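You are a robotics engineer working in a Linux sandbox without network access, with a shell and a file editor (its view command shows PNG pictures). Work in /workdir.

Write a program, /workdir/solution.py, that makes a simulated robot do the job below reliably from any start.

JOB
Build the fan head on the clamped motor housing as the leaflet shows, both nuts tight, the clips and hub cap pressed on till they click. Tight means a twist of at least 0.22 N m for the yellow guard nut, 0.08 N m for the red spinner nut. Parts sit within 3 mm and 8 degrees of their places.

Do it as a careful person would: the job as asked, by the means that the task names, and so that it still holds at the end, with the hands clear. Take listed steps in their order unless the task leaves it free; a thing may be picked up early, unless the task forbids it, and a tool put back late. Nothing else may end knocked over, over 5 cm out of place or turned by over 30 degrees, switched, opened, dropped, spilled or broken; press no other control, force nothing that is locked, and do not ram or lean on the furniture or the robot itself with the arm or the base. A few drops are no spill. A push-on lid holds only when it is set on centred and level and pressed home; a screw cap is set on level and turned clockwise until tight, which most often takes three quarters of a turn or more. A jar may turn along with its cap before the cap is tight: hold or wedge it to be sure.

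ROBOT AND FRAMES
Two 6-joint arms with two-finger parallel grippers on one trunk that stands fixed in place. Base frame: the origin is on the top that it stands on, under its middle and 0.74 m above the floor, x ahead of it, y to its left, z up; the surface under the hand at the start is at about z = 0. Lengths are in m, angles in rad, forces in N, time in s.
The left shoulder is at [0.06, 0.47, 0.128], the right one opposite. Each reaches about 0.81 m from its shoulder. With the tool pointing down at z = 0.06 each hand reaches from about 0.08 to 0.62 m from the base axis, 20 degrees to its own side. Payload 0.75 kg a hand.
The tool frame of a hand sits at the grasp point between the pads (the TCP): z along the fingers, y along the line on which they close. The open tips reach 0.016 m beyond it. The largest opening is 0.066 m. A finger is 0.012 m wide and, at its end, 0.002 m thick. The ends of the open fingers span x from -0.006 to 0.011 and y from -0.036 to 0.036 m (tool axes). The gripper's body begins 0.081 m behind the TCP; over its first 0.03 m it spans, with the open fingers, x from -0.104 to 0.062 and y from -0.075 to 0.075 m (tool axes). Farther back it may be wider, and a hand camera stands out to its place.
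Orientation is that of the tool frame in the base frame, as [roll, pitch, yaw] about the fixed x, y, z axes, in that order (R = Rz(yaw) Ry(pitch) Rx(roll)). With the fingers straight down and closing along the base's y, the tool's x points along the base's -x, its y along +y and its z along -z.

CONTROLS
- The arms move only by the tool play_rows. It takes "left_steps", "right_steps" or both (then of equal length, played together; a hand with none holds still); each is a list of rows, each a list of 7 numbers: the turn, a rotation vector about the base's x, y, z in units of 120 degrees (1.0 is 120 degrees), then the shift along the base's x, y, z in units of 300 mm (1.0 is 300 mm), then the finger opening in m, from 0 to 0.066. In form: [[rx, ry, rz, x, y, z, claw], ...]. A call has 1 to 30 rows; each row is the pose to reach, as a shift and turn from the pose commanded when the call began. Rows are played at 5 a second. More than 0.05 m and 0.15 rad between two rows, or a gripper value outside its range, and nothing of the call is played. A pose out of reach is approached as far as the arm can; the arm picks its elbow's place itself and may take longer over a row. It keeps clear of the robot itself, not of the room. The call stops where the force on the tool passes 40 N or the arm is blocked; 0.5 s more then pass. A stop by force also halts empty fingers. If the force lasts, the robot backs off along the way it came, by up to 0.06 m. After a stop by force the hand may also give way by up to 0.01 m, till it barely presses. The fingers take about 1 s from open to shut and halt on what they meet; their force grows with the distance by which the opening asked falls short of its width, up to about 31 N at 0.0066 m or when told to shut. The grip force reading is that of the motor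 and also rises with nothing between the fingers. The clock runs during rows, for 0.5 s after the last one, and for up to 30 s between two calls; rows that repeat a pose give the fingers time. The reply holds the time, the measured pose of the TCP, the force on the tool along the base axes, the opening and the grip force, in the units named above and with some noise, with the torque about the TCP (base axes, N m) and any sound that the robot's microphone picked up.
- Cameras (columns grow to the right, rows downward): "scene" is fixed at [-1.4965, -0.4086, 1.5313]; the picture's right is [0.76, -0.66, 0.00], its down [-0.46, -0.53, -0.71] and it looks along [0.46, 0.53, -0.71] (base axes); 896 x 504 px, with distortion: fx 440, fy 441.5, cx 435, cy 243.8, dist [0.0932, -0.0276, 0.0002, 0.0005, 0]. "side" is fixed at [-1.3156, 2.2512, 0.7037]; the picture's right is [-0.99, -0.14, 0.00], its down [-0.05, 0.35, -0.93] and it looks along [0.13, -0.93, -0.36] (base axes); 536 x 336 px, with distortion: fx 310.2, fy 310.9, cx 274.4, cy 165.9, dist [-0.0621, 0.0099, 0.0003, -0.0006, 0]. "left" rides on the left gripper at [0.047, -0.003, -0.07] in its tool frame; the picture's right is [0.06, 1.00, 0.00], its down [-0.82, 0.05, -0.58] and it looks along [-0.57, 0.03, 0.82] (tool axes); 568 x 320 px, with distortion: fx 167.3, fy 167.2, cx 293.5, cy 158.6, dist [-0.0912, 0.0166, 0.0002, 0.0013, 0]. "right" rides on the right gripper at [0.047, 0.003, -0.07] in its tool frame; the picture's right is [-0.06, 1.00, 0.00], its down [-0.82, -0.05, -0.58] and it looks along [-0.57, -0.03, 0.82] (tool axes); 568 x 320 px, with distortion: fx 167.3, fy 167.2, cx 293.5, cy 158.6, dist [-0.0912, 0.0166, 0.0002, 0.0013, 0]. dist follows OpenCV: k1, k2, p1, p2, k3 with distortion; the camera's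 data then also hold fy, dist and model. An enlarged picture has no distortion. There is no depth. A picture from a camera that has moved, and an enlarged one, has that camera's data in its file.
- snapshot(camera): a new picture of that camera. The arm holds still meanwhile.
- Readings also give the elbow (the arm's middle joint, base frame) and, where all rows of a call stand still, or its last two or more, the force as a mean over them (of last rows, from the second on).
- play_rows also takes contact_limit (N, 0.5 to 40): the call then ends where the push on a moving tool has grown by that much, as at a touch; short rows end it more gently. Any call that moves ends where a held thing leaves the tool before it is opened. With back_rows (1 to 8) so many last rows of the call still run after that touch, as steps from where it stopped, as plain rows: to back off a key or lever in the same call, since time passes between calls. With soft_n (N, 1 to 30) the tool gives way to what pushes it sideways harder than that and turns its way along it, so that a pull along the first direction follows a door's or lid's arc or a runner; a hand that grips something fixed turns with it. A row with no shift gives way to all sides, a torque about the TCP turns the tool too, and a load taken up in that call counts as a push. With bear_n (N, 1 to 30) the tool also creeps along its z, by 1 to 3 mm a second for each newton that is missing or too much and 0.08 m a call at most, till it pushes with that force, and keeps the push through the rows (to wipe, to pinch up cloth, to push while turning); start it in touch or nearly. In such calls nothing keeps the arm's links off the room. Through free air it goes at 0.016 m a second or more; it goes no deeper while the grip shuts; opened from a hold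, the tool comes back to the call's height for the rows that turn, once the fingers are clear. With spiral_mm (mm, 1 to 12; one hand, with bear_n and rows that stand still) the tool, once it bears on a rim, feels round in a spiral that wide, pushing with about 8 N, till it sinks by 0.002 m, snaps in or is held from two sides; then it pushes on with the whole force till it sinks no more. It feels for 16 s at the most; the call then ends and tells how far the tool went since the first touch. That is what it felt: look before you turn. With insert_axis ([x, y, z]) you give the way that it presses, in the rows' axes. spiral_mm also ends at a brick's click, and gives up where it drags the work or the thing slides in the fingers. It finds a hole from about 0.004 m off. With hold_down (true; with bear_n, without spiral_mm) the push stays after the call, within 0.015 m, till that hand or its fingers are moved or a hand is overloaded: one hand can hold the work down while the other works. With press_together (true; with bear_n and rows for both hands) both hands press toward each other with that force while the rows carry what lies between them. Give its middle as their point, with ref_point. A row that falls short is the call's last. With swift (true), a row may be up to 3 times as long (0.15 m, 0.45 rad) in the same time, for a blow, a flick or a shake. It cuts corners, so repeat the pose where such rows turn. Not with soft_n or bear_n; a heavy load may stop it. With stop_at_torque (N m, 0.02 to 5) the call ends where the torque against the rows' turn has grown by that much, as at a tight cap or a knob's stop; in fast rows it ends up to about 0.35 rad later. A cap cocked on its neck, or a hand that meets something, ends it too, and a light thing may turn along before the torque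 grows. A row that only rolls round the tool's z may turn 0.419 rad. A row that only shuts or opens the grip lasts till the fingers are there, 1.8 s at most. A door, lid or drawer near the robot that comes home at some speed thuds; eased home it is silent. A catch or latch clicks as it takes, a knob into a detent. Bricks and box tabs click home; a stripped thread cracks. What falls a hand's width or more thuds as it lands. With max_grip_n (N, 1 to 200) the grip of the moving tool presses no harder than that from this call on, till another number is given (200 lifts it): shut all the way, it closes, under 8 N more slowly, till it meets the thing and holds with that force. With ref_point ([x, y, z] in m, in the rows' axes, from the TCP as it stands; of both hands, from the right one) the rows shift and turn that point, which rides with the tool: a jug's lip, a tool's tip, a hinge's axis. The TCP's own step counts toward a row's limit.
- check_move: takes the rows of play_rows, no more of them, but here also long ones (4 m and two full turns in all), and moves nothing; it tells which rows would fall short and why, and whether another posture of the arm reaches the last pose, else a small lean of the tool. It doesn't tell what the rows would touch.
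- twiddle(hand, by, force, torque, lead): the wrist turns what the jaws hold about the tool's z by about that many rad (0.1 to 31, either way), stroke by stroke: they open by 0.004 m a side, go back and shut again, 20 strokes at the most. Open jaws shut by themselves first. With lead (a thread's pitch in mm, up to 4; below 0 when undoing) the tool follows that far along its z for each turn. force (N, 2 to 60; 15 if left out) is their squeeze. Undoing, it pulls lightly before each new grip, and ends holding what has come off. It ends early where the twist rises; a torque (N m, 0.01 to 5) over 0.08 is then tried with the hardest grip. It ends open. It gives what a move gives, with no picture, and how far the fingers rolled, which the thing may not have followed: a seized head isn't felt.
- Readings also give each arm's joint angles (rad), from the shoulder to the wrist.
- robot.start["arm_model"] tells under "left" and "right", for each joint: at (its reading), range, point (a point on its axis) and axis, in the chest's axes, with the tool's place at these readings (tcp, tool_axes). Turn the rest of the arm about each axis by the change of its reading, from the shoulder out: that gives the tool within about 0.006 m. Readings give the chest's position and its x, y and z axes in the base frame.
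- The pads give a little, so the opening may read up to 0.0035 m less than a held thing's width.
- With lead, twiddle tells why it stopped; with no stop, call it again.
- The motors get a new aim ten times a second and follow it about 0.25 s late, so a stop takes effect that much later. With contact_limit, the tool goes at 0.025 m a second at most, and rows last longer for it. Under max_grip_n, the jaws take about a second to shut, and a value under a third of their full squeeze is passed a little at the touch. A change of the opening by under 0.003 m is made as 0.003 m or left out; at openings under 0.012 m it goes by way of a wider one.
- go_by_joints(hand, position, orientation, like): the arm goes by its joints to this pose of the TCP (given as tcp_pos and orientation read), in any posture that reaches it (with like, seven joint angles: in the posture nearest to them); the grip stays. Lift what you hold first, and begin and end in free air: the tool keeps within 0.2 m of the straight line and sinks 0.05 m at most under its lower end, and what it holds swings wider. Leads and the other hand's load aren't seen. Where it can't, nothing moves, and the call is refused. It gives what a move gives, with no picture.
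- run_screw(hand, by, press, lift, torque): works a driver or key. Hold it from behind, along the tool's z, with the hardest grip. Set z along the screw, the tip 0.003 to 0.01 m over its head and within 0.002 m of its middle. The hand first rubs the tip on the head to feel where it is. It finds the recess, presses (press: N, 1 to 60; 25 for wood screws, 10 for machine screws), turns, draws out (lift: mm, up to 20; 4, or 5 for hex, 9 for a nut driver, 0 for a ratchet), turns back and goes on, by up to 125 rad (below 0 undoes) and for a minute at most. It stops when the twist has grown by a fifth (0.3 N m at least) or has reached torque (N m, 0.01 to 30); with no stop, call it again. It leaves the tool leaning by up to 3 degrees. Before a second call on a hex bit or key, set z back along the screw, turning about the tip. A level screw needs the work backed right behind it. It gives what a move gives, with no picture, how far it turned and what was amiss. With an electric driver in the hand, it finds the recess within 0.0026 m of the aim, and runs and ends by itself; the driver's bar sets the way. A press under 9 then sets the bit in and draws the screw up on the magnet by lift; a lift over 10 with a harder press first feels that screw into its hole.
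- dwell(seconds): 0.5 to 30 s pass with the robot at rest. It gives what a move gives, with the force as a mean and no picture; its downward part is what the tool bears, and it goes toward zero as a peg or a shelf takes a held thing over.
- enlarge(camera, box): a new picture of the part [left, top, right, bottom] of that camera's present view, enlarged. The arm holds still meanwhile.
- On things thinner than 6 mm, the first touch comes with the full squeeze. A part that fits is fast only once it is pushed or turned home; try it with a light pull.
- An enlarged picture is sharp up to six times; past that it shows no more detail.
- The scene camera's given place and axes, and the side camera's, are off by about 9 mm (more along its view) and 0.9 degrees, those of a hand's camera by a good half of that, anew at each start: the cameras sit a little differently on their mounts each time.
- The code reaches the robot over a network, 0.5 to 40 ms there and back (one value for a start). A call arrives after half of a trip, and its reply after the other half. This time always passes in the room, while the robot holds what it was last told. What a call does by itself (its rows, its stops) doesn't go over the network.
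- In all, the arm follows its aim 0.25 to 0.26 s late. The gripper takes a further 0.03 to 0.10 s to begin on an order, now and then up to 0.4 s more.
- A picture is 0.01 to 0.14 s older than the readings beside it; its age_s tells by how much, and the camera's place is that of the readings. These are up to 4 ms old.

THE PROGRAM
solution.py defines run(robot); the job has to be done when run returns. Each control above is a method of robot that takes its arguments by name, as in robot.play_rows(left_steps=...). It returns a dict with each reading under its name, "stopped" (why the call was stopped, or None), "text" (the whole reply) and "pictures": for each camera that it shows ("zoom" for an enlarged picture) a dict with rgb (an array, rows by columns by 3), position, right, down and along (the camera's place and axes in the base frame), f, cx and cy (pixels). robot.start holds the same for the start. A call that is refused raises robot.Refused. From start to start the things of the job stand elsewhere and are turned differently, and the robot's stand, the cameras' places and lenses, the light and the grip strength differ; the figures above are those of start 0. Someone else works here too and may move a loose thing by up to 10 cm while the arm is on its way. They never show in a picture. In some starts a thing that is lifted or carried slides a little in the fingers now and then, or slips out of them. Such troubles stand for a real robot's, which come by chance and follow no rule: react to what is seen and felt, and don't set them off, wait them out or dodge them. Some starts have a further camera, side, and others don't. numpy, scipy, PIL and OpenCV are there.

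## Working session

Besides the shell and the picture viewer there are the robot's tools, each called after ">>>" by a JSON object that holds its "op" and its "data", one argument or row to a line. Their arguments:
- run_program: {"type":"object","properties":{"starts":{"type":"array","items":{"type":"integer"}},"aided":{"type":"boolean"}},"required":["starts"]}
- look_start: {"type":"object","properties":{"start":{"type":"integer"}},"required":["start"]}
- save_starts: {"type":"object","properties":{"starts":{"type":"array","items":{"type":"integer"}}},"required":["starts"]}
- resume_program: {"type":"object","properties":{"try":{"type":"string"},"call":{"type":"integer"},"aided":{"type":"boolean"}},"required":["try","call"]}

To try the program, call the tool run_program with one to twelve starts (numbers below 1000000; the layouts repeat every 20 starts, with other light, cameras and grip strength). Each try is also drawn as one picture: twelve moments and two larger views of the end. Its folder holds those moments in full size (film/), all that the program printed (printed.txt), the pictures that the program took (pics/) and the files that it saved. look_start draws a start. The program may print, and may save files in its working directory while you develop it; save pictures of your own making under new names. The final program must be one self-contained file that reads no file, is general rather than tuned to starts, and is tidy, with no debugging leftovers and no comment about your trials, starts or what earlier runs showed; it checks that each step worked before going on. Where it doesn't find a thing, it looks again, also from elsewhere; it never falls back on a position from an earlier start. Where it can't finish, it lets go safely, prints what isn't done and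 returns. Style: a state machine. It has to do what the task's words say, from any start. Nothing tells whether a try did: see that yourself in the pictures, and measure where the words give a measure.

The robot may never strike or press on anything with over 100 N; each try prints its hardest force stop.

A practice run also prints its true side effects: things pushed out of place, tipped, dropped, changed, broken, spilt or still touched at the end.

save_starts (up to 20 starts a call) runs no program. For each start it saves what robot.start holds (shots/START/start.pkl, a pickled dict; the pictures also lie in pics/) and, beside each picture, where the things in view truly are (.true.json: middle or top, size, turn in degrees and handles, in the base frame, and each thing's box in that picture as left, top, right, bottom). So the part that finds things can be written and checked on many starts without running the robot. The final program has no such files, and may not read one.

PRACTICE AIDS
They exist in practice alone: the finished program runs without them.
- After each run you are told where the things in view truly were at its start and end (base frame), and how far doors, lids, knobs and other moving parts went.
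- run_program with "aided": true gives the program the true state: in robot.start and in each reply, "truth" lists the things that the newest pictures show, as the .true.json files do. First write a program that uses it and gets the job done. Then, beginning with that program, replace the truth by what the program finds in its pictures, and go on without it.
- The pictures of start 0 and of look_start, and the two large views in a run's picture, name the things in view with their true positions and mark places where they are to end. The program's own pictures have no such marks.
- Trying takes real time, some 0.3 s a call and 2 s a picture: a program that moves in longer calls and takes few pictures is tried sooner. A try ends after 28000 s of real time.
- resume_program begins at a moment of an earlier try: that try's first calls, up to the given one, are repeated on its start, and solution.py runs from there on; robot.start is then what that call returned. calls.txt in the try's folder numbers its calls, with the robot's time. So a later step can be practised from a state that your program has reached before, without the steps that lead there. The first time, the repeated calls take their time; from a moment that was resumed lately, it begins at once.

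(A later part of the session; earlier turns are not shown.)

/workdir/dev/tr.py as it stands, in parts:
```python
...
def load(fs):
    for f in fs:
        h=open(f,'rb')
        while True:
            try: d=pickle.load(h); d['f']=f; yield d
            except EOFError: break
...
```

```bash
cd /workdir && cat dev/devlib.py dev/x3.py dev/xp.py dev/mk.sh dev/see.sh dev/sv.py; diff src_v1/f_bench.py src/f_bench.py | grep '^<' | cut -c3- | head -130; ls runs | tail -15
```

```text
# ================= development helpers (not in the final program)
import pickle, os, sys, time, traceback, io
np.set_printoptions(precision=1, suppress=True, linewidth=200)
def log(*a):
    with open('log.txt', 'a') as f: print('[%d %.0f]' % (ROBOT.n, ROBOT.t), *a, file=f)
class Proxy:
    def __init__(s, robot): s.r = robot; s.n = 0; s.t = 0; s.start = robot.start; s.Refused = robot.Refused; s.last = robot.start
    def __getattr__(s, name):
        f = getattr(s.r, name)
        def call(**k):
            s.n += 1; r = f(**k); s.t = r.get('time', s.t)
            if name == 'play_rows': s.last = r
            if r.get('stopped') or r.get('heard') or any('out of reach' in k for k in r): log('REPLY', name, r.get('stopped'), r.get('heard'), [k for k in r if 'out of reach' in k])
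            return r
        return call
def overlay(sg):
    v = sg.view; a = np.ascontiguousarray(v.rgb.clip(0, 255).astype(np.uint8)[:, :, ::-1])
    if hasattr(sg, 'edges'):
        for p, g in zip(v.project(apply(sg.frame, sg.edges.points)), sg.good):
            cv2.circle(a, tuple(int(round(x * 16)) for x in p), 16, (0, 255, 0) if g else (255, 0, 255), -1, cv2.LINE_AA, 4)
    a = np.ascontiguousarray(a[::-1, ::-1]); cv2.putText(a, '%.2f %d/%d' % (sg.share, sg.count, sg.drawn), (3, 310), 0, 0.6, (0, 255, 255), 1)
    return a
def rawpic(view): return dict(rgb=view.rgb.astype(np.uint8), f=view.focal[0], fy=view.focal[1], cx=view.centre[0], cy=view.centre[1], dist=view.dist)
_SG = []
_init = Sighting.__init__
def _logged(s, view, shape, guess, spread, hiders=()):
    _init(s, view, shape, guess, spread, hiders); s.guess, s.spread = guess, spread; _SG.append(s)
Sighting.__init__ = _logged
def _flush(eyes, arm, what):
    if not _SG: log(what, 'nothing to see'); return
    s = max(_SG, key=lambda s: s.share * s.count); view = s.view; tag = '%03d_%s' % (ROBOT.n, s.shape.name.split()[-1] + s.shape.name[0])
    cv2.imwrite('s' + tag + '.jpg', overlay(s))
    pic = rawpic(view); pic['rgb'] = cv2.imencode('.png', pic['rgb'])[1]
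    pickle.dump(dict(pic=pic, guesses=[(x.guess, x.spread) for x in _SG], frame=s.frame, name=s.shape.name, opening=view.opening, mount=view.calibration.mount, tool=view.calibration.tool(view.angles),
                     others=[(p.shape.name, p.thing.frame) for p in eyes.bench.parts if p.thing], held=arm.held and (arm.held.shape.name, arm.held.in_camera)), open('s' + tag + '.pkl', 'wb'))
    log(what, s.shape.name, ' '.join('%.2f' % x.share for x in _SG[:8]), 'n %d/%d' % (s.count, s.drawn), 'moved', step_between(s.guess, s.frame) * 1e3); _SG.clear()
_sight = Eyes.sight
def _lsight(s, arm, part, guesses):
    r = _sight(s, arm, part, guesses); _flush(s, arm, sys._getframe(1).f_code.co_name); return r
Eyes.sight = _lsight
_laf = Eyes.look_at_fingers
def _llaf(s, arm):
    r = _laf(s, arm); _flush(s, arm, 'fingers'); return r
Eyes.look_at_fingers = _llaf
_chart = Chart.__init__
def _lchart(s, view, cue, hiders):
    _chart(s, view, cue, hiders)
    if not hasattr(view, 'saved'):
        view.saved = 1; cv2.imwrite('p%03d_all.jpg' % ROBOT.n, view.rgb[::-1, ::-1, ::-1].astype(np.uint8))
        pickle.dump(dict(pic=rawpic(view), camera=view.camera, mount=view.calibration.mount), open('p%03d_all.pkl' % ROBOT.n, 'wb'))
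Chart.__init__ = _lchart
def shot(arm, tag, box=None):
    v = arm.picture(box); cv2.imwrite('p%03d_%s.jpg' % (ROBOT.n, tag), v.rgb[::-1, ::-1, ::-1].astype(np.uint8)); return v
class _P(pickle.Pickler):
    def persistent_id(s, o):
        if o is ROBOT: return 'robot'
        if isinstance(o, type) and globals().get(o.__name__) is o: return 'c' + o.__name__
class _U(pickle.Unpickler):
    def persistent_load(s, p): return ROBOT if p == 'robot' else globals()[p[1:]]
def checkpoint(obj, tag):
    with open('ck_%s.pkl' % tag, 'wb') as f: _P(f).dump((ROBOT.n, obj))
def restore(path):
    ROBOT.n, obj = _U(open(path, 'rb')).load(); return obj
def run(robot):
    global ROBOT
    ROBOT = Proxy(robot); t = time.process_time()
    try: main(ROBOT)
    except Exception: log(traceback.format_exc()); print('EXC', traceback.format_exc()[-300:])
    log('cpu', time.process_time() - t)
_track = Arm.track
def _ltrack(s, path, opening=None, free=True):
    q0, give, c0 = s.angles.copy(), s.give.copy(), s.commanded.copy(); t0 = ROBOT.t
    r = _track(s, path, opening, free)
    with open('track.pkl', 'ab') as f: pickle.dump(dict(n=ROBOT.n, side=s.side, q0=q0, path=np.array(path), give=give, q=s.angles.copy(), free=free, done=r, t=(t0, ROBOT.t), held=s.held and s.held.shape.name), f)
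    return r
Arm.track = _ltrack

def main(robot):
    H = Part(Housing()); big = [Part(Leaflet()), H, Part(FrontGuard(), H), Part(RearGuard(), H)]
    small = [Part(c(), H) for c in (GuardNut, Rotor, HubCap, SpinnerNut, Clip, Clip, Clip, Clip, Motor)]
    B = Bench(robot, big + small); E = Eyes(B)
    try:
        for a in B.arms: E.look_at_fingers(a)
        E.search(big)
        for a in sorted(B.arms, key=lambda arm: abs(arm.tool[1, 3])): log('calibrated', E.calibrate(a, H, big[2:]), a.calibration.value * 1e3)
        E.search(small)
    finally:
        for p in B.parts: log('PART', p.shape.name, p.thing and (p.thing.position * 1e3, round(math.degrees(yaw_of(p.thing.frame)))))
    checkpoint(B, 'survey')

def state(a, tag, goal=None):
    log(tag, 'tcp', a.tool[:3, 3] * 1e3, 'F', a.force, 'T', a.reply[a.side + '_wrist_torque'], 'w %.1f' % (a.width * 1e3), 'gf', a.reply[a.side + '_gripper_force'],
        *(() if goal is None else ('miss', (a.tool[:3, 3] - goal[:3, 3]) * 1e3, step_between(goal, a.tool)[3:] * 1e3)))
def regard(B, a, sd=(1.5, 1.5, 1.0, 30, 30, 30)):
    h = a.held; s = B.sight(a, h.part, h.in_camera, np.diag(np.array(sd) * 1e-3) ** 2 * (1 if h.shape.period else np.array([1, 1, 1, 1, 1, 1e-6])))
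    if s and s.convincing: h.in_camera = s.frame
    log('held in tool', h.in_tool[:3, 3] * 1e3, 'axis', h.in_tool[:3, 2] * 1e3, 'world axis', (a.tool @ h.in_tool)[:3, 2] * 1e3)
def pick(B, a, p, grip, **k):
    hold = p.shape.hold; B.make_way(a)
    above = p.shape.top - hold.floor
    if hold.out: above = 0.05
    B.travel(a, raised(p.thing.frame @ grip, above + 0.035), opening=hold.opening); B.look(a, p)
    a.glide(raised(p.thing.frame @ grip, min(above, 0.012) + 0.006)); B.look(a, p)
    goal = p.thing.frame @ grip
    a.glide(goal, 0.005); state(a, 'at part', goal)
    a.set_fingers(0.0, **k); state(a, 'shut', goal)
    a.held = Held(p, a); p.thing = None; regard(B, a)
    a.glide(a.eased(raised(a.tool, 0.02))); state(a, 'lifted'); regard(B, a)
def seat_goal(B, a, seat, rise):
    h = a.held; grip = inverse(h.in_tool)
    e, f = B.best_seat(a, h.shape, grip, seat, Fingers(a.width + .005).hull(), B.obstacles(), rise); log('seat effort', e)
    return f
def insert(B, a, base, rel, high, mouth, zs, look=(), f=None):
    f = seat_goal(B, a, base.thing.frame @ rel, high - rel[2, 3]) if f is None else f; rel = inverse(base.thing.frame) @ f; rel[2, 3] = 0
    at = lambda z: base.thing.frame @ raised(rel, z) @ inverse(a.held.in_tool)
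    B.travel(a, a.eased(at(high + 0.015))); regard(B, a)
    for p in look: B.look(a, p)
    a.glide(at(mouth + 0.003)); state(a, 'hover', at(mouth + .003))
    for p in look: B.look(a, p)
    a.trim(at(mouth + .003), a.held.in_tool[:3, 3], 0.0005); state(a, 'trimmed', at(mouth + .003))
    for z in zs:
        a.glide(at(z), 0.004, free=False); state(a, 'z %.0f' % (z * 1e3), at(z))
        if a.tool[2, 3] - at(z)[2, 3] > 0.0035: break
def let_go(B, a, up=0.04):
    h = a.held; f = a.tool @ h.in_tool; log('left at', f[:3, 3] * 1e3, f[:3, 2] * 1e3, yaw_of(f))
    a.set_fingers(min(.066, h.shape.hold.width + 0.008)); a.held = None
    B.put(h.part, level_pose(*f[:3, 3], yaw_of(f)), shift=0.002, rise=0.002, tilt=0.02, spin=0.03); h.part.mounted = True
    a.glide(a.eased(raised(a.tool, up))); B.look(a, h.part)
def rel_to(base, p): r = inverse(base.thing.frame) @ p.thing.frame; log('REL', p.shape.name, r[:3, 3] * 1e3, r[:3, 2] * 1e3, yaw_of(r))
def but(B, ps, f):
    keep = [p.thing for p in ps]
    for p in ps: p.thing = None
    r = f()
    for p, t in zip(ps, keep): p.thing = t
    return r
def screw(B, a, axis, z, pitch, stop, width):
    cw = int(np.sign(-a.chain.forward(a.angles)[1][5, 5])); e5 = np.eye(6)[5]; tot = 0
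    for k in range(6):
        r0 = a.angles[5]; span = abs(cw * 2.6 - r0); N = math.ceil(span / 0.14); drop = pitch * span / 6.28
        d = e5 * cw * span + np.eye(6)[1] * drop / 0.5
        ways = np.zeros(6); ways[1] = .5; ways[5] = cw
        done = a.play([a.command(a.angles + d * i / N, ways) for i in range(1, N + 1)], 0.0, stop_at_torque=stop); tot += abs(a.angles[5] - r0); log(k, done, a.angles, tot); state(a, 'stroke')
        if not done: break
        z -= drop; a.set_fingers(min(.066, width + 0.012)); shot(a, 'nut', [220, 80, 370, 165])
        a.track([a.angles + e5 * (r - a.angles[5]) for r in np.linspace(a.angles[5], -cw * 2.6, 40)[1:]]); state(a, 'back')
        goal = tool_pose((axis[0], axis[1], z), yaw_of(a.tool) + math.pi)
        if length(goal[:3, 3] - a.tool[:3, 3]) > 0.001: a.glide(goal); state(a, 'fix', goal)
        a.set_fingers(0.0)
    a.play([a.command(a.angles)], 0.0)
def move(B, p, spot):
    seat = level_pose(*spot, 0)
    e, a, grip = B.plan(p, p.thing.frame, seat, 0.02); log('plan', e, a.side, grip[:3, 2])
    pick(B, a, p, grip); f = seat_goal(B, a, seat, 0.02)
    at = lambda z: raised(f, z) @ inverse(a.held.in_tool)
    B.travel(a, a.eased(at(0.02))); regard(B, a); a.glide(at(-0.001), 0.005, free=False); state(a, 'down', at(0)); let_go(B, a); p.mounted = False
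cd /workdir; cat src/*.py dev/devlib.py dev/$1.py > solution.py; python3 -c "import solution"
# usage: see.sh cols scale [from-call]
cd /workdir; D=$(ls -d runs/* | tail -1); echo $D; cut -c1-200 $D/log.txt | sed 's/ sd \[.*//; s/  */ /g'; python3 dev/grid.py dev/a.png $1 $2 $(ls $D/[sp][0-9]*.jpg | sort -t/ -k3.2 | awk -F/ -v n=${3:-0} 'substr($3,2,3)+0>=n')
import sys,glob,re
for d in sorted(glob.glob('/workdir/runs/*'))[-int(sys.argv[1]):]:
    L=open(d+'/log.txt').read().splitlines()
    print(d[14:],L[-1][:30],[l.split()[2:4] for l in L if 'calibrated' in l][0:2],'missing',[l.split('PART')[1] for l in L if 'PART' in l and 'None' in l],[l[:90] for l in L if 'Trouble' in l or 'Error' in l][-1:])
    sp={}
    for l in L:
        m=re.match(r'\[(\d+) \d+\] (spot|look) ([a-z ]+) ([\d\. ]+) n (\d+)/(\d+)',l)
        if m:
            sh=max(map(float,m[4].split()))
            if m[2]=='spot' and 0.42<sh<0.75: sp.setdefault(m[3].split()[-1]+m[3][0],[]).append('%s:%.2f(%s/%s)'%(m[1],sh,m[5],m[6]))
            if m[2]=='look' and sh<0.6: sp.setdefault('LOOK'+m[3].split()[-1]+m[3][0],[]).append('%s:%.2f(%s/%s)'%(m[1],sh,m[5],m[6]))
    print('    ',' '.join(k+' '+','.join(v) for k,v in sp.items()))
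# ---------------------------------------------------------------- the bench: looking, travelling, choosing grips
    """One thing on the bench; `thing` is where it rests, and None while it is held or lost."""
    def __init__(self, shape, thing=None):
        self.shape, self.thing = shape, thing
        self.mounted = False
        self.in_camera = inverse(arm.tool @ arm.calibration.mount) @ part.thing.frame
        self.width = arm.width
    LEANS = (0.0, 0.15, -0.15, 0.3, -0.3, 0.45, -0.45, 0.62, -0.62)
    def __init__(self, robot):
        self.parts = []
        self.clutter = 0.09     # height of what may stand about unseen
        return [(Stand(), np.eye(4))] + [(part.shape, inverse(part.thing.frame)) for part in self.parts if part.thing and part not in but]
    def clearance(points, obstacles):
        gap = 0.1
        low, high = points.min(0), points.max(0)
        for shape, back in obstacles:
            middle = -back[:3, :3].T @ back[:3, 3]
            if box_distance(np.maximum(low - middle, middle - high)[:2]) < 1.3 * shape.size + 0.04 and low[2] < middle[2] + shape.top + 0.04:
                gap = min(gap, shape.distance(apply(back, points)).min())
        return gap

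    # ------------------------------------------------------------ looking

    def hiders(self, arm, view, subject):
        """Tests for the points, in the camera's axes, that the fingers, a held part or other things hide."""
        mount = arm.calibration.mount
        camera = arm.calibration.tool(view.angles) @ mount
        fingers = Fingers(view.opening)
        blocks = [(part.shape, inverse(part.thing.frame) @ camera) for part in self.parts
                  if part.thing and part is not subject and part.shape.opaque]
        if arm.held and arm.held.part is not subject:
            blocks.append((arm.held.shape, inverse(arm.held.in_camera)))
        return [lambda spots: fingers.hide(mount[:3, 3], apply(mount, spots))] + [
            lambda spots, shape=shape, back=back: hidden_by(shape.opaque, back[:3, 3], apply(back, spots))
            for shape, back in blocks]

    def sight(self, arm, part, frame, spread):
        """Fits the part, expected at `frame` in the camera's axes, to a new close-up."""
        arm.lens.angles, arm.lens.opening = arm.angles, arm.width
        edges = Edges(arm.lens, part.shape, frame, self.hiders(arm, arm.lens, part))
        if len(edges) < 10:
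            return None
        play = 3 * np.sqrt(np.einsum('ijk,kl,ijl->ij', edges.motion, spread, edges.motion)) + 3
        view = arm.close_up(np.vstack([edges.pixels - play, edges.pixels + play]))
        return Sighting(view, part.shape, frame, spread, self.hiders(arm, view, part))

    def look(self, arm, part):
        """Measures a resting part from where the hand is; tells whether it was seen where it should be."""
        arm.lens.angles = arm.angles
        sighting = self.sight(arm, part, *self.world.expect(arm.lens, part.thing))
        if sighting is None or not sighting.convincing:
            return False
        self.world.record(sighting, part.thing)
        self.world.solve()
        return True

    def look_at_fingers(self, arm):
        """Finds how the camera sits on the hand."""
        for _ in range(2):
            frame, spread = self.world.expect(arm.lens, None)
            fingers = Fingers(arm.width)
            pixels = Edges(arm.lens, fingers, frame).pixels
            sighting = Sighting(arm.close_up(np.vstack([pixels - 12, pixels + 12])), fingers, frame, spread)
            if sighting.convincing:
                self.world.record(sighting, None)
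                self.world.solve()
                return True
        return False
                gap = self.clearance(apply(tool, hull), obstacles)
    # ------------------------------------------------------------ travelling

    @staticmethod
    def hull(arm, opening=0.0):
        points = Fingers(max(opening, arm.width)).hull()
        return points if arm.held is None else np.vstack([points, arm.held.hull()])

        """Takes the hand up, across and down to `goal`, as low as leaves room."""
                gaps = [min(points[:, 2].min() - self.clutter, self.clearance(points, obstacles))

    # ------------------------------------------------------------ choosing grips

    def grips(self, shape, upright=False):
        """Poses of the tool, in the part's frame, that grip it. An upright grip has it on the wrist's axis."""
        hold = shape.hold
        pad = np.array([0.0 if upright else 0.0033, 0, Fingers.tip - hold.depth / 2])
        corners = [(x, 0, Fingers.tip) for x in (Fingers.far, Fingers.near)]
        for lean in self.LEANS[:1 if upright else None]:
            for facing in np.arange(24) * math.pi / 12:
                if hold.out and abs(wrap(facing - math.pi / 4, math.pi / 2)) < 0.3:
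                    continue
                tool = tool_pose((0, 0, 0), facing, lean)
                tool[:3, 3] = -apply(tool, pad) * [1, 1, 0] + UP * (hold.floor - apply(tool, corners)[:, 2].min())
                for side in (-1, 1) if hold.out else (0,):
                    yield tool @ pose((0, side * hold.out, 0))

    def effort(self, arm, tool, hull, obstacles, rise):
        """How bad a working pose is, which is come to from `rise` above."""
        strain = max(arm.strain(tool), arm.strain(raised(tool, rise)))
        if strain == math.inf:
            return strain
        points = apply(tool, hull)
        gap = min(self.clearance(points, obstacles), points[hull[:, 2] < -0.02, 2].min())
        return math.inf if gap < 0.0008 else strain + 4 * math.exp(-gap / 0.005) + 12 * (1 + tool[2, 2])

    def best_seat(self, arm, shape, grip, seat, hull, obstacles, rise):
        """The easiest of the part's turns at its seat: the effort and the part's frame."""
        period = shape.keyed or math.pi / 12
        frames = [seat @ level_pose(0, 0, 0, period * i) for i in range(round(2 * math.pi / period))]
        frames.sort(key=lambda frame: arm.strain(frame @ grip))
        best = (math.inf, None)
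        for frame in frames:
            if arm.strain(frame @ grip) < best[0]:
                best = min(best, (self.effort(arm, frame @ grip, hull, obstacles, rise), frame), key=lambda option: option[0])
        return best

    def plan(self, part, frame, seat, rise, upright=False, at_part=None, at_seat=None, arms=None):
        """The effort, arm and grip to take a part from `frame` to `seat`."""
        at_part = self.obstacles(part) if at_part is None else at_part
        at_seat = self.obstacles(part) if at_seat is None else at_seat
        hold = part.shape.hold
        wide, narrow = Fingers(hold.opening).hull(), Fingers(hold.width + 0.005).hull()
        picks = [(self.effort(arm, frame @ grip, wide, at_part, 0.02), arm, grip)
                 for arm in arms or self.arms for grip in self.grips(part.shape, upright)]
        best, known = (math.inf, None, None), {}
        for effort, arm, grip in sorted(picks, key=lambda pick: pick[0]):
            if effort >= best[0]:
                break
            key = (arm.side, round(grip[2, 0], 2), grip.tobytes() if part.shape.keyed else None)
            if key not in known:
                known[key] = self.best_seat(arm, part.shape, grip, seat, narrow, at_seat, rise)[0]
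022_start4
023_start4
024_start4
025_start4
026_start22
027_start20
027_start21
027_start23
027_start24
027_start25
027_start26
027_start27
027_start28
027_start29
027_start30
```

```bash
cd /workdir && ls shots | tr '\n' ' '; cat dev/lay.py dev/off.py; tail -32 src_v1/f_bench.py | tail -12; ls runs/027_start23 | head -20 | tr '\n' ' '; grep PART runs/027_start23/log.txt
```

```text
0 1 10 11 12 13 14 15 16 17 18 19 2 3 4 5 6 7 8 9 import json,glob,pickle
for s in range(20):
    T={}
    for f in sorted(glob.glob(f'shots/{s}/pics/*.true.json')):
        for t in json.load(open(f))['things']:
            T[(t['name'],tuple(t['centre']))]=t
    d=pickle.load(open(f'shots/{s}/start.pkl','rb'))
    print('START',s,list(d['pictures']),d['left_tcp_pos'],d['right_tcp_pos'],d['left_orientation'],d['right_orientation'],d['arm_model']['left']['point'][1],d['arm_model']['right']['point'][1], d['chest position'], d['pictures']['left']['f'], d['pictures']['left']['rgb'].shape)
    for k,t in T.items(): print('   ',t['name'],t['centre'],t['size'],t['yaw'],t['tilt'])
import sys,pickle,glob;sys.path.insert(0,'/workdir/src')
for _f in sorted(glob.glob('/workdir/src/[a-e]_*.py')): exec(compile(open(_f).read(),_f,'exec'),globals())
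np.set_printoptions(precision=2,suppress=True,linewidth=170)
class OArm:
    def __init__(s,st,side,off=None):
        s.side=side;s.chain=Chain(st,side);s.mount=inverse(tool_reading(st,side))@camera_pose(st['pictures'][side]);s.x=np.zeros(12) if off is None else np.array(off,float)
    def cam(s,q): return nudged(s.chain.forward(q+s.x[:6])[0]@s.mount,s.x[6:12])
def loadv(f,arm):
    d=pickle.load(open(f+'.pkl','rb'));q=arm.chain.solve(camera_pose(d['pic'])@inverse(arm.mount),d['q'][JOINTS])
    v=View(d['pic'],arm,q);v.name=f.split('/')[-1];v.truth=d['truth'];v.w=d['w'];return v
def rect(v,cam,O,U,V,ur,vr,res,grid=0.01):
    us=np.arange(ur[0],ur[1],res);vs=np.arange(vr[1],vr[0],-res)
    X=np.array(O)+us[None,:,None]*np.array(U)+vs[:,None,None]*np.array(V)
    px=v.project(apply(inverse(cam),X));a=v.sample(px);a[~v.inside(px)]=0;a=np.ascontiguousarray(a.astype(np.uint8)[:,:,::-1]);b=a.copy()
    for u in np.arange(np.ceil(ur[0]/grid),ur[1]/grid):
        x=int(round((u*grid-ur[0])/res));cv2.line(b,(x,0),(x,len(vs)),(0,255,0),1);cv2.putText(a,'%d'%round(u*grid*1e3),(x+1,10),0,0.35,(0,255,255))
    for u in np.arange(np.ceil(vr[0]/grid),vr[1]/grid):
        y=int(round((vr[1]-u*grid)/res));cv2.line(b,(0,y),(len(us),y),(0,255,0),1);cv2.putText(a,'%d'%round(u*grid*1e3),(0,y-1),0,0.35,(0,255,255))
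    return cv2.addWeighted(a,0.75,b,0.25,0)
def show(ims,cols,out='/workdir/dev/a.png'):
    h=max(a.shape[0] for a in ims);w=max(a.shape[1] for a in ims);n=(len(ims)+cols-1)//cols
    G=np.zeros((n*h,cols*w,3),np.uint8)
    for i,a in enumerate(ims):G[i//cols*h:i//cols*h+a.shape[0],i%cols*w:i%cols*w+a.shape[1]]=a
    cv2.imwrite(out,G)

def overlay(sg,sc=1,hiders=(),frame=None,crop=False):
    v=sg.view;a=cv2.resize(v.rgb.clip(0,255).astype(np.uint8)[:,:,::-1],None,fx=sc,fy=sc,interpolation=cv2.INTER_CUBIC)
    if hasattr(sg,'edges'):
        e=sg.edges;P=v.project(apply(sg.frame,e.points))
        for p,g in zip(P,sg.good):cv2.circle(a,tuple(int(round(x*16)) for x in (p+.5)*sc-.5),16,(0,255,0) if g else (255,0,255),-1,cv2.LINE_AA,4)
        if crop:
            lo=np.maximum((P.min(0)-15)*sc,0).astype(int);hi=((P.max(0)+15)*sc).astype(int);a=a[lo[1]:hi[1],lo[0]:hi[0]]
    a=np.ascontiguousarray(a[::-1,::-1]);cv2.putText(a,'%s %.2f %d %.2f'%(getattr(v,'name',''),sg.share,sg.count,sg.scatter),(3,14),0,0.45,(0,255,255),1)
    return a
def dark_hider(v):
    m=cv2.dilate(cv2.morphologyEx((cv2.GaussianBlur(v.rgb,(0,0),1).max(2)<38).astype(np.uint8),cv2.MORPH_OPEN,np.ones((11,11))),np.ones((7,7))).astype(np.float32)
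    return lambda s: v.sample(v.project(s)[None],m)[0]>0.5
        wide, narrow = Fingers(hold.opening).hull(), Fingers(hold.width + 0.005).hull()
        picks = [(self.effort(arm, frame @ grip, wide, at_part, 0.02), arm, grip)
                 for arm in arms or self.arms for grip in self.grips(part.shape, upright)]
        best, known = (math.inf, None, None), {}
        for effort, arm, grip in sorted(picks, key=lambda pick: pick[0]):
            if effort >= best[0]:
                break
            key = (arm.side, round(grip[2, 0], 2), grip.tobytes() if part.shape.keyed else None)
            if key not in known:
                known[key] = self.best_seat(arm, part.shape, grip, seat, narrow, at_seat, rise)[0]
            best = min(best, (effort + known[key], arm, grip), key=lambda option: option[0])
        return best
calls.txt ck_survey.pkl film film.png log.txt p005_all.jpg p005_all.pkl p012_all.jpg p012_all.pkl p047_all.jpg p047_all.pkl p057_all.jpg p057_all.pkl pics printed.txt s001_fingersf.jpg s001_fingersf.pkl s002_fingersf.jpg s002_fingersf.pkl s006_leafletl.jpg [58 64] PART leaflet (array([535.9, -89.8,   0.1]), 0)
[58 64] PART motor housing (array([305.2,  30.4,   0.1]), 0)
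[58 64] PART white front guard (array([ 208.5, -156.9,   -0.1]), -22)
[58 64] PART grey rear guard (array([192.8, 183.6,  -0.1]), 5)
[58 64] PART yellow guard nut (array([502. , 359.3,  -0. ]), 0)
[58 64] PART teal rotor (array([412.5, 216.4,   0. ]), -63)
[58 64] PART teal hub cap (array([ 421.1, -381.3,    0. ]), 0)
[58 64] PART red spinner nut (array([485.6,  31.2,   0. ]), 0)
[58 64] PART blue guard clip (array([ 388.9, -160.8,    0. ]), 0)
[58 64] PART blue guard clip (array([405.9, -82.6,   0. ]), 0)
[58 64] PART blue guard clip (array([ 452.8, -127.8,   -0. ]), 0)
[58 64] PART blue guard clip (array([212.8,  48.9,  -0. ]), 0)
[58 64] PART fan motor (array([348. , 389.3,  -0. ]), -30)
```

```bash
cd /workdir && python3 - <<'E'
import json,glob
for f in sorted(glob.glob('shots/3/pics/*.true.json')):
    d=json.load(open(f)); print(f, type(d), len(d))
d=json.load(open(sorted(glob.glob('shots/3/pics/*scene*.true.json'))[0]))
for t in (d if isinstance(d,list) else d['things']): print(str(t)[:260])
E
```

```text
shots/3/pics/000_left.true.json <class 'dict'> 2
shots/3/pics/000_right.true.json <class 'dict'> 2
shots/3/pics/000_scene.true.json <class 'dict'> 2
shots/3/pics/000_side.true.json <class 'dict'> 2
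{'name': 'fan motor', 'centre': [0.353, 0.388, 0.039], 'size': [0.028, 0.022, 0.077], 'yaw': 150.0, 'tilt': 0, 'foot_top_z': [0.0, 0.077], 'box': [186, 305, 199, 320]}
{'name': 'grey rear guard', 'centre': [0.198, 0.183, 0.022], 'size': [0.194, 0.194, 0.044], 'yaw': -85.0, 'tilt': 0, 'foot_top_z': [0.0, 0.044], 'box': [184, 243, 242, 285]}
{'name': 'teal rotor', 'centre': [0.416, 0.208, 0.01], 'size': [0.142, 0.143, 0.02], 'yaw': -64.0, 'tilt': 0, 'foot_top_z': [0.0, 0.02], 'box': [141, 283, 182, 313]}
{'name': 'white front guard', 'centre': [0.213, -0.157, 0.026], 'size': [0.194, 0.194, 0.051], 'yaw': 158.0, 'tilt': 0, 'foot_top_z': [0.0, 0.051], 'box': [162, 220, 205, 242]}
{'name': 'yellow guard nut', 'centre': [0.507, 0.358, 0.007], 'size': [0.053, 0.053, 0.013], 'yaw': 177.0, 'tilt': 0, 'foot_top_z': [0.0, 0.013], 'box': [138, 326, 156, 341]}
{'name': 'red spinner nut', 'centre': [0.489, 0.03, 0.008], 'size': [0.025, 0.025, 0.015], 'yaw': -97.0, 'tilt': 0, 'foot_top_z': [0.0, 0.015], 'box': [125, 275, 133, 281]}
{'name': 'teal hub cap', 'centre': [0.424, -0.381, 0.007], 'size': [0.043, 0.043, 0.014], 'yaw': 108.0, 'tilt': 0, 'foot_top_z': [0.0, 0.015]}
{'name': 'blue guard clip', 'centre': [0.41, -0.084, 0.007], 'size': [0.015, 0.015, 0.014], 'yaw': 87.0, 'tilt': 0, 'foot_top_z': [0.0, 0.014]}
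{'name': 'blue guard clip', 'centre': [0.392, -0.161, 0.007], 'size': [0.015, 0.015, 0.014], 'yaw': 151.0, 'tilt': 0, 'foot_top_z': [0.0, 0.014]}
{'name': 'blue guard clip', 'centre': [0.218, 0.048, 0.007], 'size': [0.015, 0.015, 0.014], 'yaw': -102.0, 'tilt': 0, 'foot_top_z': [0.0, 0.014]}
{'name': 'blue guard clip', 'centre': [0.456, -0.129, 0.007], 'size': [0.015, 0.015, 0.014], 'yaw': -9.0, 'tilt': 0, 'foot_top_z': [0.0, 0.014]}
{'name': 'leaflet', 'centre': [0.634, -0.09, 0.133], 'size': [0.42, 0.193, 0.265], 'yaw': -90.0, 'tilt': 0, 'foot_top_z': [0.0, 0.265], 'box': [12, 209, 122, 326]}
```

```bash
cd /workdir && cat > dev/lays.py <<'E'
import json,glob,pickle,sys,numpy as np,math
def layout(s):
    T={}
    for f in sorted(glob.glob(f'/workdir/shots/{s}/pics/*.true.json')):
        for t in json.load(open(f))['things']: T[(t['name'],tuple(t['centre']))]=t
    return list(T.values()),pickle.load(open(f'/workdir/shots/{s}/start.pkl','rb'))
if __name__=='__main__':
    import cv2
    G=np.full((4*260,5*340,3),255,np.uint8)
    col={'fan motor':(0,0,0),'grey rear guard':(120,120,120),'teal rotor':(160,160,0),'white front guard':(200,100,200),'yellow guard nut':(0,200,230),'red spinner nut':(0,0,255),'teal hub cap':(0,130,0),'blue guard clip':(255,0,0)}
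    for s in range(20):
        T,st=layout(s); ox,oy=s%5*340+170,s//5*260+245; P=lambda x,y:(int(ox-y*330),int(oy-x*330))
        print(s,len(T),sorted(set(col)-{t['name'] for t in T}),[t['name'] for t in T if t['name'] not in col],np.round(st['arm_model']['left']['point'][1],3),np.round(st['chest position'],3))
        cv2.putText(G,str(s),(ox-160,oy-220),0,0.6,(0,0,0))
        for side in('left','right'):
            p=st['arm_model'][side]['point'][1];cv2.circle(G,P(p[0],p[1]),4,(0,0,0),-1);cv2.ellipse(G,P(p[0],p[1]),(int(.553*330),)*2,0,0 if 0 else 270 if side=='left' else 180,360 if side=='left' else 270,(200,200,200))
        cv2.circle(G,P(0,0),10,(0,0,0))
        for t in T:
            x,y,_=t['centre']
            if t['name'] in col: cv2.circle(G,P(x,y),max(2,int(t['size'][0]*165)),col[t['name']],-1 if t['size'][0]<.1 else 1)
            else:
                b=cv2.boxPoints(((x,y),tuple(t['size'][:2]),t['yaw']));cv2.polylines(G,[np.array([P(*q) for q in b])],True,(0,90,160))
                if 'hous' in t['name']: cv2.circle(G,P(x,y),int(.117*330),(0,90,160))
    cv2.imwrite('/workdir/dev/a.png',G)
E
python3 dev/lays.py
```

```text
0 12 [] ['leaflet'] [0.06 0.47 0.  ] [-0.     0.     0.128]
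1 12 [] ['leaflet'] [0.06 0.47 0.  ] [-0.     0.     0.128]
2 12 [] ['leaflet'] [0.06 0.47 0.  ] [ 0.    -0.     0.128]
3 12 [] ['leaflet'] [0.06 0.47 0.  ] [-0.    -0.     0.128]
4 11 [] ['leaflet'] [0.06 0.47 0.  ] [-0.    -0.     0.128]
5 10 [] ['leaflet'] [0.06 0.47 0.  ] [-0.    -0.     0.128]
6 11 [] ['leaflet'] [0.06 0.47 0.  ] [0.    0.    0.128]
7 11 [] ['leaflet'] [0.06 0.47 0.  ] [-0.     0.     0.128]
8 10 [] [] [0.06 0.47 0.  ] [-0.     0.     0.128]
9 12 [] ['leaflet'] [0.06 0.47 0.  ] [ 0.    -0.     0.128]
10 11 [] ['leaflet'] [0.06 0.47 0.  ] [-0.     0.     0.128]
11 12 [] ['leaflet'] [0.06 0.47 0.  ] [-0.     0.     0.128]
12 12 [] ['leaflet'] [0.06 0.47 0.  ] [ 0.    -0.     0.128]
13 11 [] ['leaflet'] [0.06 0.47 0.  ] [ 0.    -0.     0.128]
14 12 [] ['leaflet'] [0.06 0.47 0.  ] [ 0.    -0.     0.128]
15 12 [] ['leaflet'] [0.06 0.47 0.  ] [-0.    -0.     0.128]
16 12 [] ['leaflet'] [0.06 0.47 0.  ] [-0.    -0.     0.128]
17 12 [] ['leaflet'] [0.06 0.47 0.  ] [-0.    -0.     0.128]
18 12 [] ['leaflet'] [0.06 0.47 0.  ] [-0.    -0.     0.128]
19 12 [] ['leaflet'] [0.06 0.47 0.  ] [ 0.    -0.     0.128]
```

>>> {"op": "run_program", "data": {
  "starts": [31,32,33,34,35,36,37,38,39]
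}}

```text
start 31: the program ran to its end; ended at 58 s after 56 calls; force stops 0; side effects: none; picture: runs/028_start31/film.png
truly, at the start (base frame, m): fan motor middle [0.53, -0.084, 0.039], turned 143.0 degrees; grey rear guard middle [0.279, 0.212, 0.022], turned -10.0 degrees; teal rotor middle [0.584, 0.239, 0.01], turned 63.0 degrees; white front guard middle [0.365, -0.201, 0.026], turned 3.0 degrees; yellow guard nut middle [0.541, 0.427, 0.007], turned 150.0 degrees; red spinner nut middle [0.547, -0.003, 0.008], turned 67.0 degrees; teal hub cap middle [0.53, -0.405, 0.007], turned -147.0 degrees; blue guard clip middle [0.515, 0.089, 0.007], turned -123.0 degrees; blue guard clip middle [0.459, -0.33, 0.007], turned 117.0 degrees; blue guard clip middle [0.464, 0.031, 0.007], turned -170.0 degrees; blue guard clip middle [0.283, -0.333, 0.007], turned 106.0 degrees; leaflet middle [0.685, -0.085, 0.133], turned -90.0 degrees
truly, at the end (base frame, m): fan motor middle [0.53, -0.084, 0.039], turned 143.0 degrees; grey rear guard middle [0.279, 0.212, 0.022], turned -10.0 degrees; teal rotor middle [0.584, 0.239, 0.01], turned 63.0 degrees; white front guard middle [0.365, -0.201, 0.026], turned 3.0 degrees; yellow guard nut middle [0.541, 0.427, 0.007], turned 150.0 degrees; red spinner nut middle [0.547, -0.003, 0.008], turned 67.0 degrees; teal hub cap middle [0.53, -0.405, 0.007], turned -147.0 degrees; blue guard clip middle [0.515, 0.089, 0.007], turned -123.0 degrees; blue guard clip middle [0.459, -0.33, 0.007], turned 117.0 degrees; blue guard clip middle [0.464, 0.031, 0.007], turned -170.0 degrees; blue guard clip middle [0.283, -0.333, 0.007], turned 106.0 degrees; leaflet middle [0.685, -0.085, 0.133], turned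 -90.0 degrees

start 32: the program ran to its end; ended at 64 s after 58 calls; force stops 0; side effects: none; picture: runs/028_start32/film.png
truly, at the start (base frame, m): fan motor middle [0.454, -0.064, 0.039], turned 60.0 degrees; grey rear guard middle [0.209, 0.134, 0.022], turned 171.0 degrees; teal rotor middle [0.519, 0.249, 0.01], turned 62.0 degrees; white front guard middle [0.178, -0.19, 0.026], turned -99.0 degrees; yellow guard nut middle [0.317, 0.325, 0.007], turned 152.0 degrees; red spinner nut middle [0.484, 0.098, 0.008], turned 134.0 degrees; teal hub cap middle [0.434, -0.24, 0.007], turned -138.0 degrees; blue guard clip middle [0.382, -0.305, 0.007], turned 130.0 degrees; blue guard clip middle [0.21, -0.406, 0.007], turned 113.0 degrees; blue guard clip middle [0.367, -0.23, 0.007], turned 87.0 degrees; blue guard clip middle [0.431, 0.07, 0.007], turned -72.0 degrees; leaflet middle [0.634, -0.14, 0.133], turned -90.0 degrees
truly, at the end (base frame, m): fan motor middle [0.454, -0.064, 0.039], turned 60.0 degrees; grey rear guard middle [0.209, 0.134, 0.022], turned 171.0 degrees; teal rotor middle [0.519, 0.249, 0.01], turned 62.0 degrees; white front guard middle [0.178, -0.19, 0.026], turned -99.0 degrees; yellow guard nut middle [0.317, 0.325, 0.007], turned 152.0 degrees; red spinner nut middle [0.484, 0.098, 0.008], turned 134.0 degrees; teal hub cap middle [0.434, -0.24, 0.007], turned -138.0 degrees; blue guard clip middle [0.382, -0.305, 0.007], turned 130.0 degrees; blue guard clip middle [0.367, -0.23, 0.007], turned 87.0 degrees; blue guard clip middle [0.431, 0.07, 0.007], turned -72.0 degrees; leaflet middle [0.634, -0.14, 0.133], turned -90.0 degrees

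start 33: the program ran to its end; ended at 61 s after 63 calls; force stops 0; side effects: none; picture: runs/028_start33/film.png
truly, at the start (base frame, m): fan motor middle [0.305, -0.118, 0.039], turned -56.0 degrees; grey rear guard middle [0.109, 0.214, 0.022], turned -65.0 degrees; teal rotor middle [0.349, 0.25, 0.01], turned 87.0 degrees; white front guard middle [0.006, -0.2, 0.026], turned -131.0 degrees; yellow guard nut middle [0.251, 0.41, 0.007], turned -136.0 degrees; red spinner nut middle [0.321, -0.169, 0.008], turned 176.0 degrees; teal hub cap middle [0.236, -0.299, 0.007], turned 8.0 degrees; blue guard clip middle [0.353, -0.085, 0.007], turned 151.0 degrees; blue guard clip middle [0.309, -0.272, 0.007], turned -129.0 degrees; blue guard clip middle [0.164, 0.058, 0.007], turned 60.0 degrees; blue guard clip middle [0.311, -0.319, 0.007], turned 171.0 degrees; leaflet middle [0.484, -0.14, 0.133], turned -90.0 degrees
truly, at the end (base frame, m): fan motor middle [0.305, -0.118, 0.039], turned -56.0 degrees; grey rear guard middle [0.109, 0.214, 0.022], turned -65.0 degrees; teal rotor middle [0.349, 0.25, 0.01], turned 87.0 degrees; white front guard middle [0.006, -0.2, 0.026], turned -131.0 degrees; yellow guard nut middle [0.251, 0.41, 0.007], turned -136.0 degrees; red spinner nut middle [0.321, -0.169, 0.008], turned 176.0 degrees; teal hub cap middle [0.236, -0.299, 0.007], turned 8.0 degrees; blue guard clip middle [0.353, -0.085, 0.007], turned 151.0 degrees; blue guard clip middle [0.309, -0.272, 0.007], turned -129.0 degrees; blue guard clip middle [0.164, 0.058, 0.007], turned 60.0 degrees; blue guard clip middle [0.311, -0.319, 0.007], turned 171.0 degrees
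EXC eight, arm.polar(pose(target))[1] + swing))
    ~~~~~~~~~~~~~~~~~^^^^^^^^^^^^^^^^^^^^^^^^^^^^^^^^^^^^^^^^^^^^^^^^^^^^^^^^^^^^^^^^^^^^^^^^^^^^^^^^^^^^
  File "solution.py", line 1301, in travel
    raise Trouble(f'the {arm.side} arm has no free way')
<run_path>.Trouble: the right arm has no free way

start 34: the program ran to its end; ended at 79 s after 70 calls; force stops 0; side effects: none; picture: runs/028_start34/film.png
truly, at the start (base frame, m): fan motor middle [0.611, 0.182, 0.039], turned -144.0 degrees; grey rear guard middle [0.272, 0.248, 0.022], turned -103.0 degrees; teal rotor middle [0.519, 0.405, 0.01], turned 73.0 degrees; white front guard middle [0.257, -0.195, 0.026], turned -70.0 degrees; yellow guard nut middle [0.486, 0.045, 0.007], turned -117.0 degrees; red spinner nut middle [0.465, -0.227, 0.008], turned -83.0 degrees; teal hub cap middle [0.441, -0.441, 0.007], turned -30.0 degrees; blue guard clip middle [0.419, -0.331, 0.007], turned -46.0 degrees; blue guard clip middle [0.494, -0.282, 0.007], turned -28.0 degrees; blue guard clip middle [0.555, -0.299, 0.007], turned -82.0 degrees; blue guard clip middle [0.344, -0.365, 0.007], turned -33.0 degrees; leaflet middle [0.681, -0.149, 0.133], turned -91.0 degrees
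truly, at the end (base frame, m): fan motor middle [0.611, 0.182, 0.039], turned -144.0 degrees; grey rear guard middle [0.272, 0.248, 0.022], turned -103.0 degrees; teal rotor middle [0.519, 0.405, 0.01], turned 73.0 degrees; white front guard middle [0.257, -0.195, 0.026], turned -70.0 degrees; yellow guard nut middle [0.486, 0.045, 0.007], turned -117.0 degrees; red spinner nut middle [0.465, -0.227, 0.008], turned -83.0 degrees; teal hub cap middle [0.441, -0.441, 0.007], turned -30.0 degrees; blue guard clip middle [0.419, -0.331, 0.007], turned -46.0 degrees; blue guard clip middle [0.494, -0.282, 0.007], turned -28.0 degrees; blue guard clip middle [0.555, -0.299, 0.007], turned -82.0 degrees; blue guard clip middle [0.344, -0.365, 0.007], turned -33.0 degrees

start 35: the program ran to its end; ended at 76 s after 68 calls; force stops 0; side effects: none; picture: runs/028_start35/film.png
truly, at the start (base frame, m): fan motor middle [0.455, 0.017, 0.039], turned -98.0 degrees; grey rear guard middle [0.238, 0.252, 0.022], turned 21.0 degrees; teal rotor middle [0.512, 0.233, 0.01], turned 71.0 degrees; white front guard middle [0.211, -0.185, 0.026], turned -74.0 degrees; yellow guard nut middle [0.368, 0.429, 0.007], turned -18.0 degrees; red spinner nut middle [0.404, -0.281, 0.008], turned -86.0 degrees; teal hub cap middle [0.332, -0.424, 0.007], turned 49.0 degrees; blue guard clip middle [0.385, 0.072, 0.007], turned 11.0 degrees; blue guard clip middle [0.428, -0.099, 0.007], turned 23.0 degrees; blue guard clip middle [0.387, 0.163, 0.007], turned 178.0 degrees; blue guard clip middle [0.408, -0.234, 0.007], turned 24.0 degrees; leaflet middle [0.634, -0.09, 0.133], turned -90.0 degrees
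truly, at the end (base frame, m): fan motor middle [0.455, 0.017, 0.039], turned -98.0 degrees; grey rear guard middle [0.238, 0.252, 0.022], turned 21.0 degrees; teal rotor middle [0.512, 0.233, 0.01], turned 71.0 degrees; white front guard middle [0.211, -0.185, 0.026], turned -74.0 degrees; yellow guard nut middle [0.368, 0.429, 0.007], turned -18.0 degrees; teal hub cap middle [0.332, -0.424, 0.007], turned 49.0 degrees; blue guard clip middle [0.385, 0.072, 0.007], turned 11.0 degrees; blue guard clip middle [0.428, -0.099, 0.007], turned 23.0 degrees; blue guard clip middle [0.387, 0.163, 0.007], turned 178.0 degrees; blue guard clip middle [0.408, -0.234, 0.007], turned 24.0 degrees; leaflet middle [0.634, -0.09, 0.133], turned -90.0 degrees

start 36: the program ran to its end; ended at 69 s after 59 calls; force stops 0; side effects: none; picture: runs/028_start36/film.png
truly, at the start (base frame, m): fan motor middle [0.364, 0.306, 0.039], turned -113.0 degrees; grey rear guard middle [0.203, 0.284, 0.022], turned -77.0 degrees; teal rotor middle [0.448, 0.178, 0.01], turned -70.0 degrees; white front guard middle [0.232, -0.223, 0.026], turned 17.0 degrees; yellow guard nut middle [0.477, 0.382, 0.007], turned 138.0 degrees; red spinner nut middle [0.418, -0.018, 0.008], turned 141.0 degrees; teal hub cap middle [0.434, -0.318, 0.007], turned 43.0 degrees; blue guard clip middle [0.276, 0.084, 0.007], turned 78.0 degrees; blue guard clip middle [0.38, -0.178, 0.007], turned -15.0 degrees; blue guard clip middle [0.352, -0.015, 0.007], turned -147.0 degrees; blue guard clip middle [0.233, -0.409, 0.007], turned -91.0 degrees; leaflet middle [0.584, -0.14, 0.133], turned -90.0 degrees
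truly, at the end (base frame, m): fan motor middle [0.364, 0.306, 0.039], turned -113.0 degrees; grey rear guard middle [0.203, 0.284, 0.022], turned -77.0 degrees; teal rotor middle [0.448, 0.178, 0.01], turned -70.0 degrees; white front guard middle [0.232, -0.223, 0.026], turned 17.0 degrees; yellow guard nut middle [0.477, 0.382, 0.007], turned 138.0 degrees; red spinner nut middle [0.418, -0.018, 0.008], turned 141.0 degrees; teal hub cap middle [0.434, -0.318, 0.007], turned 43.0 degrees; blue guard clip middle [0.276, 0.084, 0.007], turned 78.0 degrees; blue guard clip middle [0.38, -0.178, 0.007], turned -15.0 degrees; blue guard clip middle [0.233, -0.409, 0.007], turned -91.0 degrees; leaflet middle [0.584, -0.14, 0.133], turned -90.0 degrees

start 37: the program ran to its end; ended at 97 s after 90 calls; force stops 0; side effects: none; picture: runs/028_start37/film.png
truly, at the start (base frame, m): fan motor middle [0.394, -0.029, 0.039], turned -106.0 degrees; grey rear guard middle [0.203, 0.115, 0.022], turned -156.0 degrees; teal rotor middle [0.508, 0.133, 0.01], turned 172.0 degrees; white front guard middle [0.055, -0.208, 0.026], turned -88.0 degrees; yellow guard nut middle [0.334, 0.302, 0.007], turned -2.0 degrees; red spinner nut middle [0.372, -0.206, 0.008], turned -132.0 degrees; teal hub cap middle [0.207, -0.488, 0.007], turned -36.0 degrees; blue guard clip middle [0.253, -0.161, 0.007], turned 133.0 degrees; blue guard clip middle [0.389, -0.098, 0.007], turned 3.0 degrees; blue guard clip middle [0.343, -0.395, 0.007], turned 148.0 degrees; blue guard clip middle [0.193, -0.339, 0.007], turned 84.0 degrees; leaflet middle [0.534, -0.19, 0.133], turned -90.0 degrees
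truly, at the end (base frame, m): fan motor middle [0.394, -0.029, 0.039], turned -106.0 degrees; grey rear guard middle [0.203, 0.115, 0.022], turned -156.0 degrees; teal rotor middle [0.508, 0.133, 0.01], turned 172.0 degrees; white front guard middle [0.055, -0.208, 0.026], turned -88.0 degrees; yellow guard nut middle [0.334, 0.302, 0.007], turned -2.0 degrees; red spinner nut middle [0.372, -0.206, 0.008], turned -132.0 degrees; teal hub cap middle [0.207, -0.488, 0.007], turned -36.0 degrees; blue guard clip middle [0.253, -0.161, 0.007], turned 133.0 degrees; blue guard clip middle [0.389, -0.098, 0.007], turned 3.0 degrees; blue guard clip middle [0.343, -0.395, 0.007], turned 148.0 degrees; blue guard clip middle [0.193, -0.339, 0.007], turned 84.0 degrees; leaflet middle [0.534, -0.19, 0.133], turned -90.0 degrees

start 38: the program ran to its end; ended at 67 s after 55 calls; force stops 0; side effects: none; picture: runs/028_start38/film.png
truly, at the start (base frame, m): fan motor middle [0.415, 0.39, 0.039], turned 44.0 degrees; grey rear guard middle [0.288, 0.213, 0.022], turned -97.0 degrees; teal rotor middle [0.517, 0.262, 0.01], turned -84.0 degrees; white front guard middle [0.166, -0.23, 0.026], turned 13.0 degrees; yellow guard nut middle [0.277, 0.421, 0.007], turned -39.0 degrees; red spinner nut middle [0.403, -0.145, 0.008], turned 63.0 degrees; teal hub cap middle [0.332, -0.286, 0.007], turned -61.0 degrees; blue guard clip middle [0.441, 0.096, 0.007], turned 147.0 degrees; blue guard clip middle [0.427, -0.267, 0.007], turned -120.0 degrees; blue guard clip middle [0.385, -0.024, 0.007], turned 102.0 degrees; leaflet middle [0.62, -0.101, 0.133], turned -89.0 degrees
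truly, at the end (base frame, m): fan motor middle [0.415, 0.39, 0.039], turned 44.0 degrees; grey rear guard middle [0.288, 0.213, 0.022], turned -97.0 degrees; teal rotor middle [0.517, 0.262, 0.01], turned -84.0 degrees; white front guard middle [0.166, -0.23, 0.026], turned 13.0 degrees; yellow guard nut middle [0.277, 0.421, 0.007], turned -39.0 degrees; red spinner nut middle [0.403, -0.145, 0.008], turned 63.0 degrees; teal hub cap middle [0.332, -0.286, 0.007], turned -61.0 degrees; blue guard clip middle [0.441, 0.096, 0.007], turned 147.0 degrees; blue guard clip middle [0.427, -0.267, 0.007], turned -120.0 degrees; blue guard clip middle [0.385, -0.024, 0.007], turned 102.0 degrees; blue guard clip middle [0.473, -0.217, 0.007], turned 154.0 degrees; leaflet middle [0.62, -0.101, 0.133], turned -89.0 degrees

start 39: the program ran to its end; ended at 71 s after 68 calls; force stops 0; side effects: none; picture: runs/028_start39/film.png
truly, at the start (base frame, m): fan motor middle [0.495, -0.229, 0.039], turned -172.0 degrees; grey rear guard middle [0.171, 0.189, 0.022], turned 126.0 degrees; teal rotor middle [0.464, 0.28, 0.01], turned -47.0 degrees; white front guard middle [0.175, -0.151, 0.026], turned -78.0 degrees; yellow guard nut middle [0.366, 0.476, 0.007], turned 47.0 degrees; red spinner nut middle [0.472, -0.074, 0.008], turned 118.0 degrees; teal hub cap middle [0.382, -0.245, 0.007], turned 50.0 degrees; blue guard clip middle [0.421, 0.107, 0.007], turned -16.0 degrees; blue guard clip middle [0.374, -0.072, 0.007], turned 31.0 degrees; blue guard clip middle [0.498, -0.295, 0.007], turned -66.0 degrees; blue guard clip middle [0.491, 0.084, 0.007], turned -44.0 degrees; leaflet middle [0.634, -0.09, 0.133], turned -90.0 degrees
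truly, at the end (base frame, m): fan motor middle [0.495, -0.229, 0.039], turned -172.0 degrees; grey rear guard middle [0.171, 0.189, 0.022], turned 126.0 degrees; teal rotor middle [0.464, 0.28, 0.01], turned -47.0 degrees; white front guard middle [0.175, -0.151, 0.026], turned -78.0 degrees; yellow guard nut middle [0.366, 0.476, 0.007], turned 47.0 degrees; red spinner nut middle [0.472, -0.074, 0.008], turned 118.0 degrees; teal hub cap middle [0.382, -0.245, 0.007], turned 50.0 degrees; blue guard clip middle [0.421, 0.107, 0.007], turned -16.0 degrees; blue guard clip middle [0.374, -0.072, 0.007], turned 31.0 degrees; blue guard clip middle [0.498, -0.295, 0.007], turned -66.0 degrees; blue guard clip middle [0.491, 0.084, 0.007], turned -44.0 degrees
```

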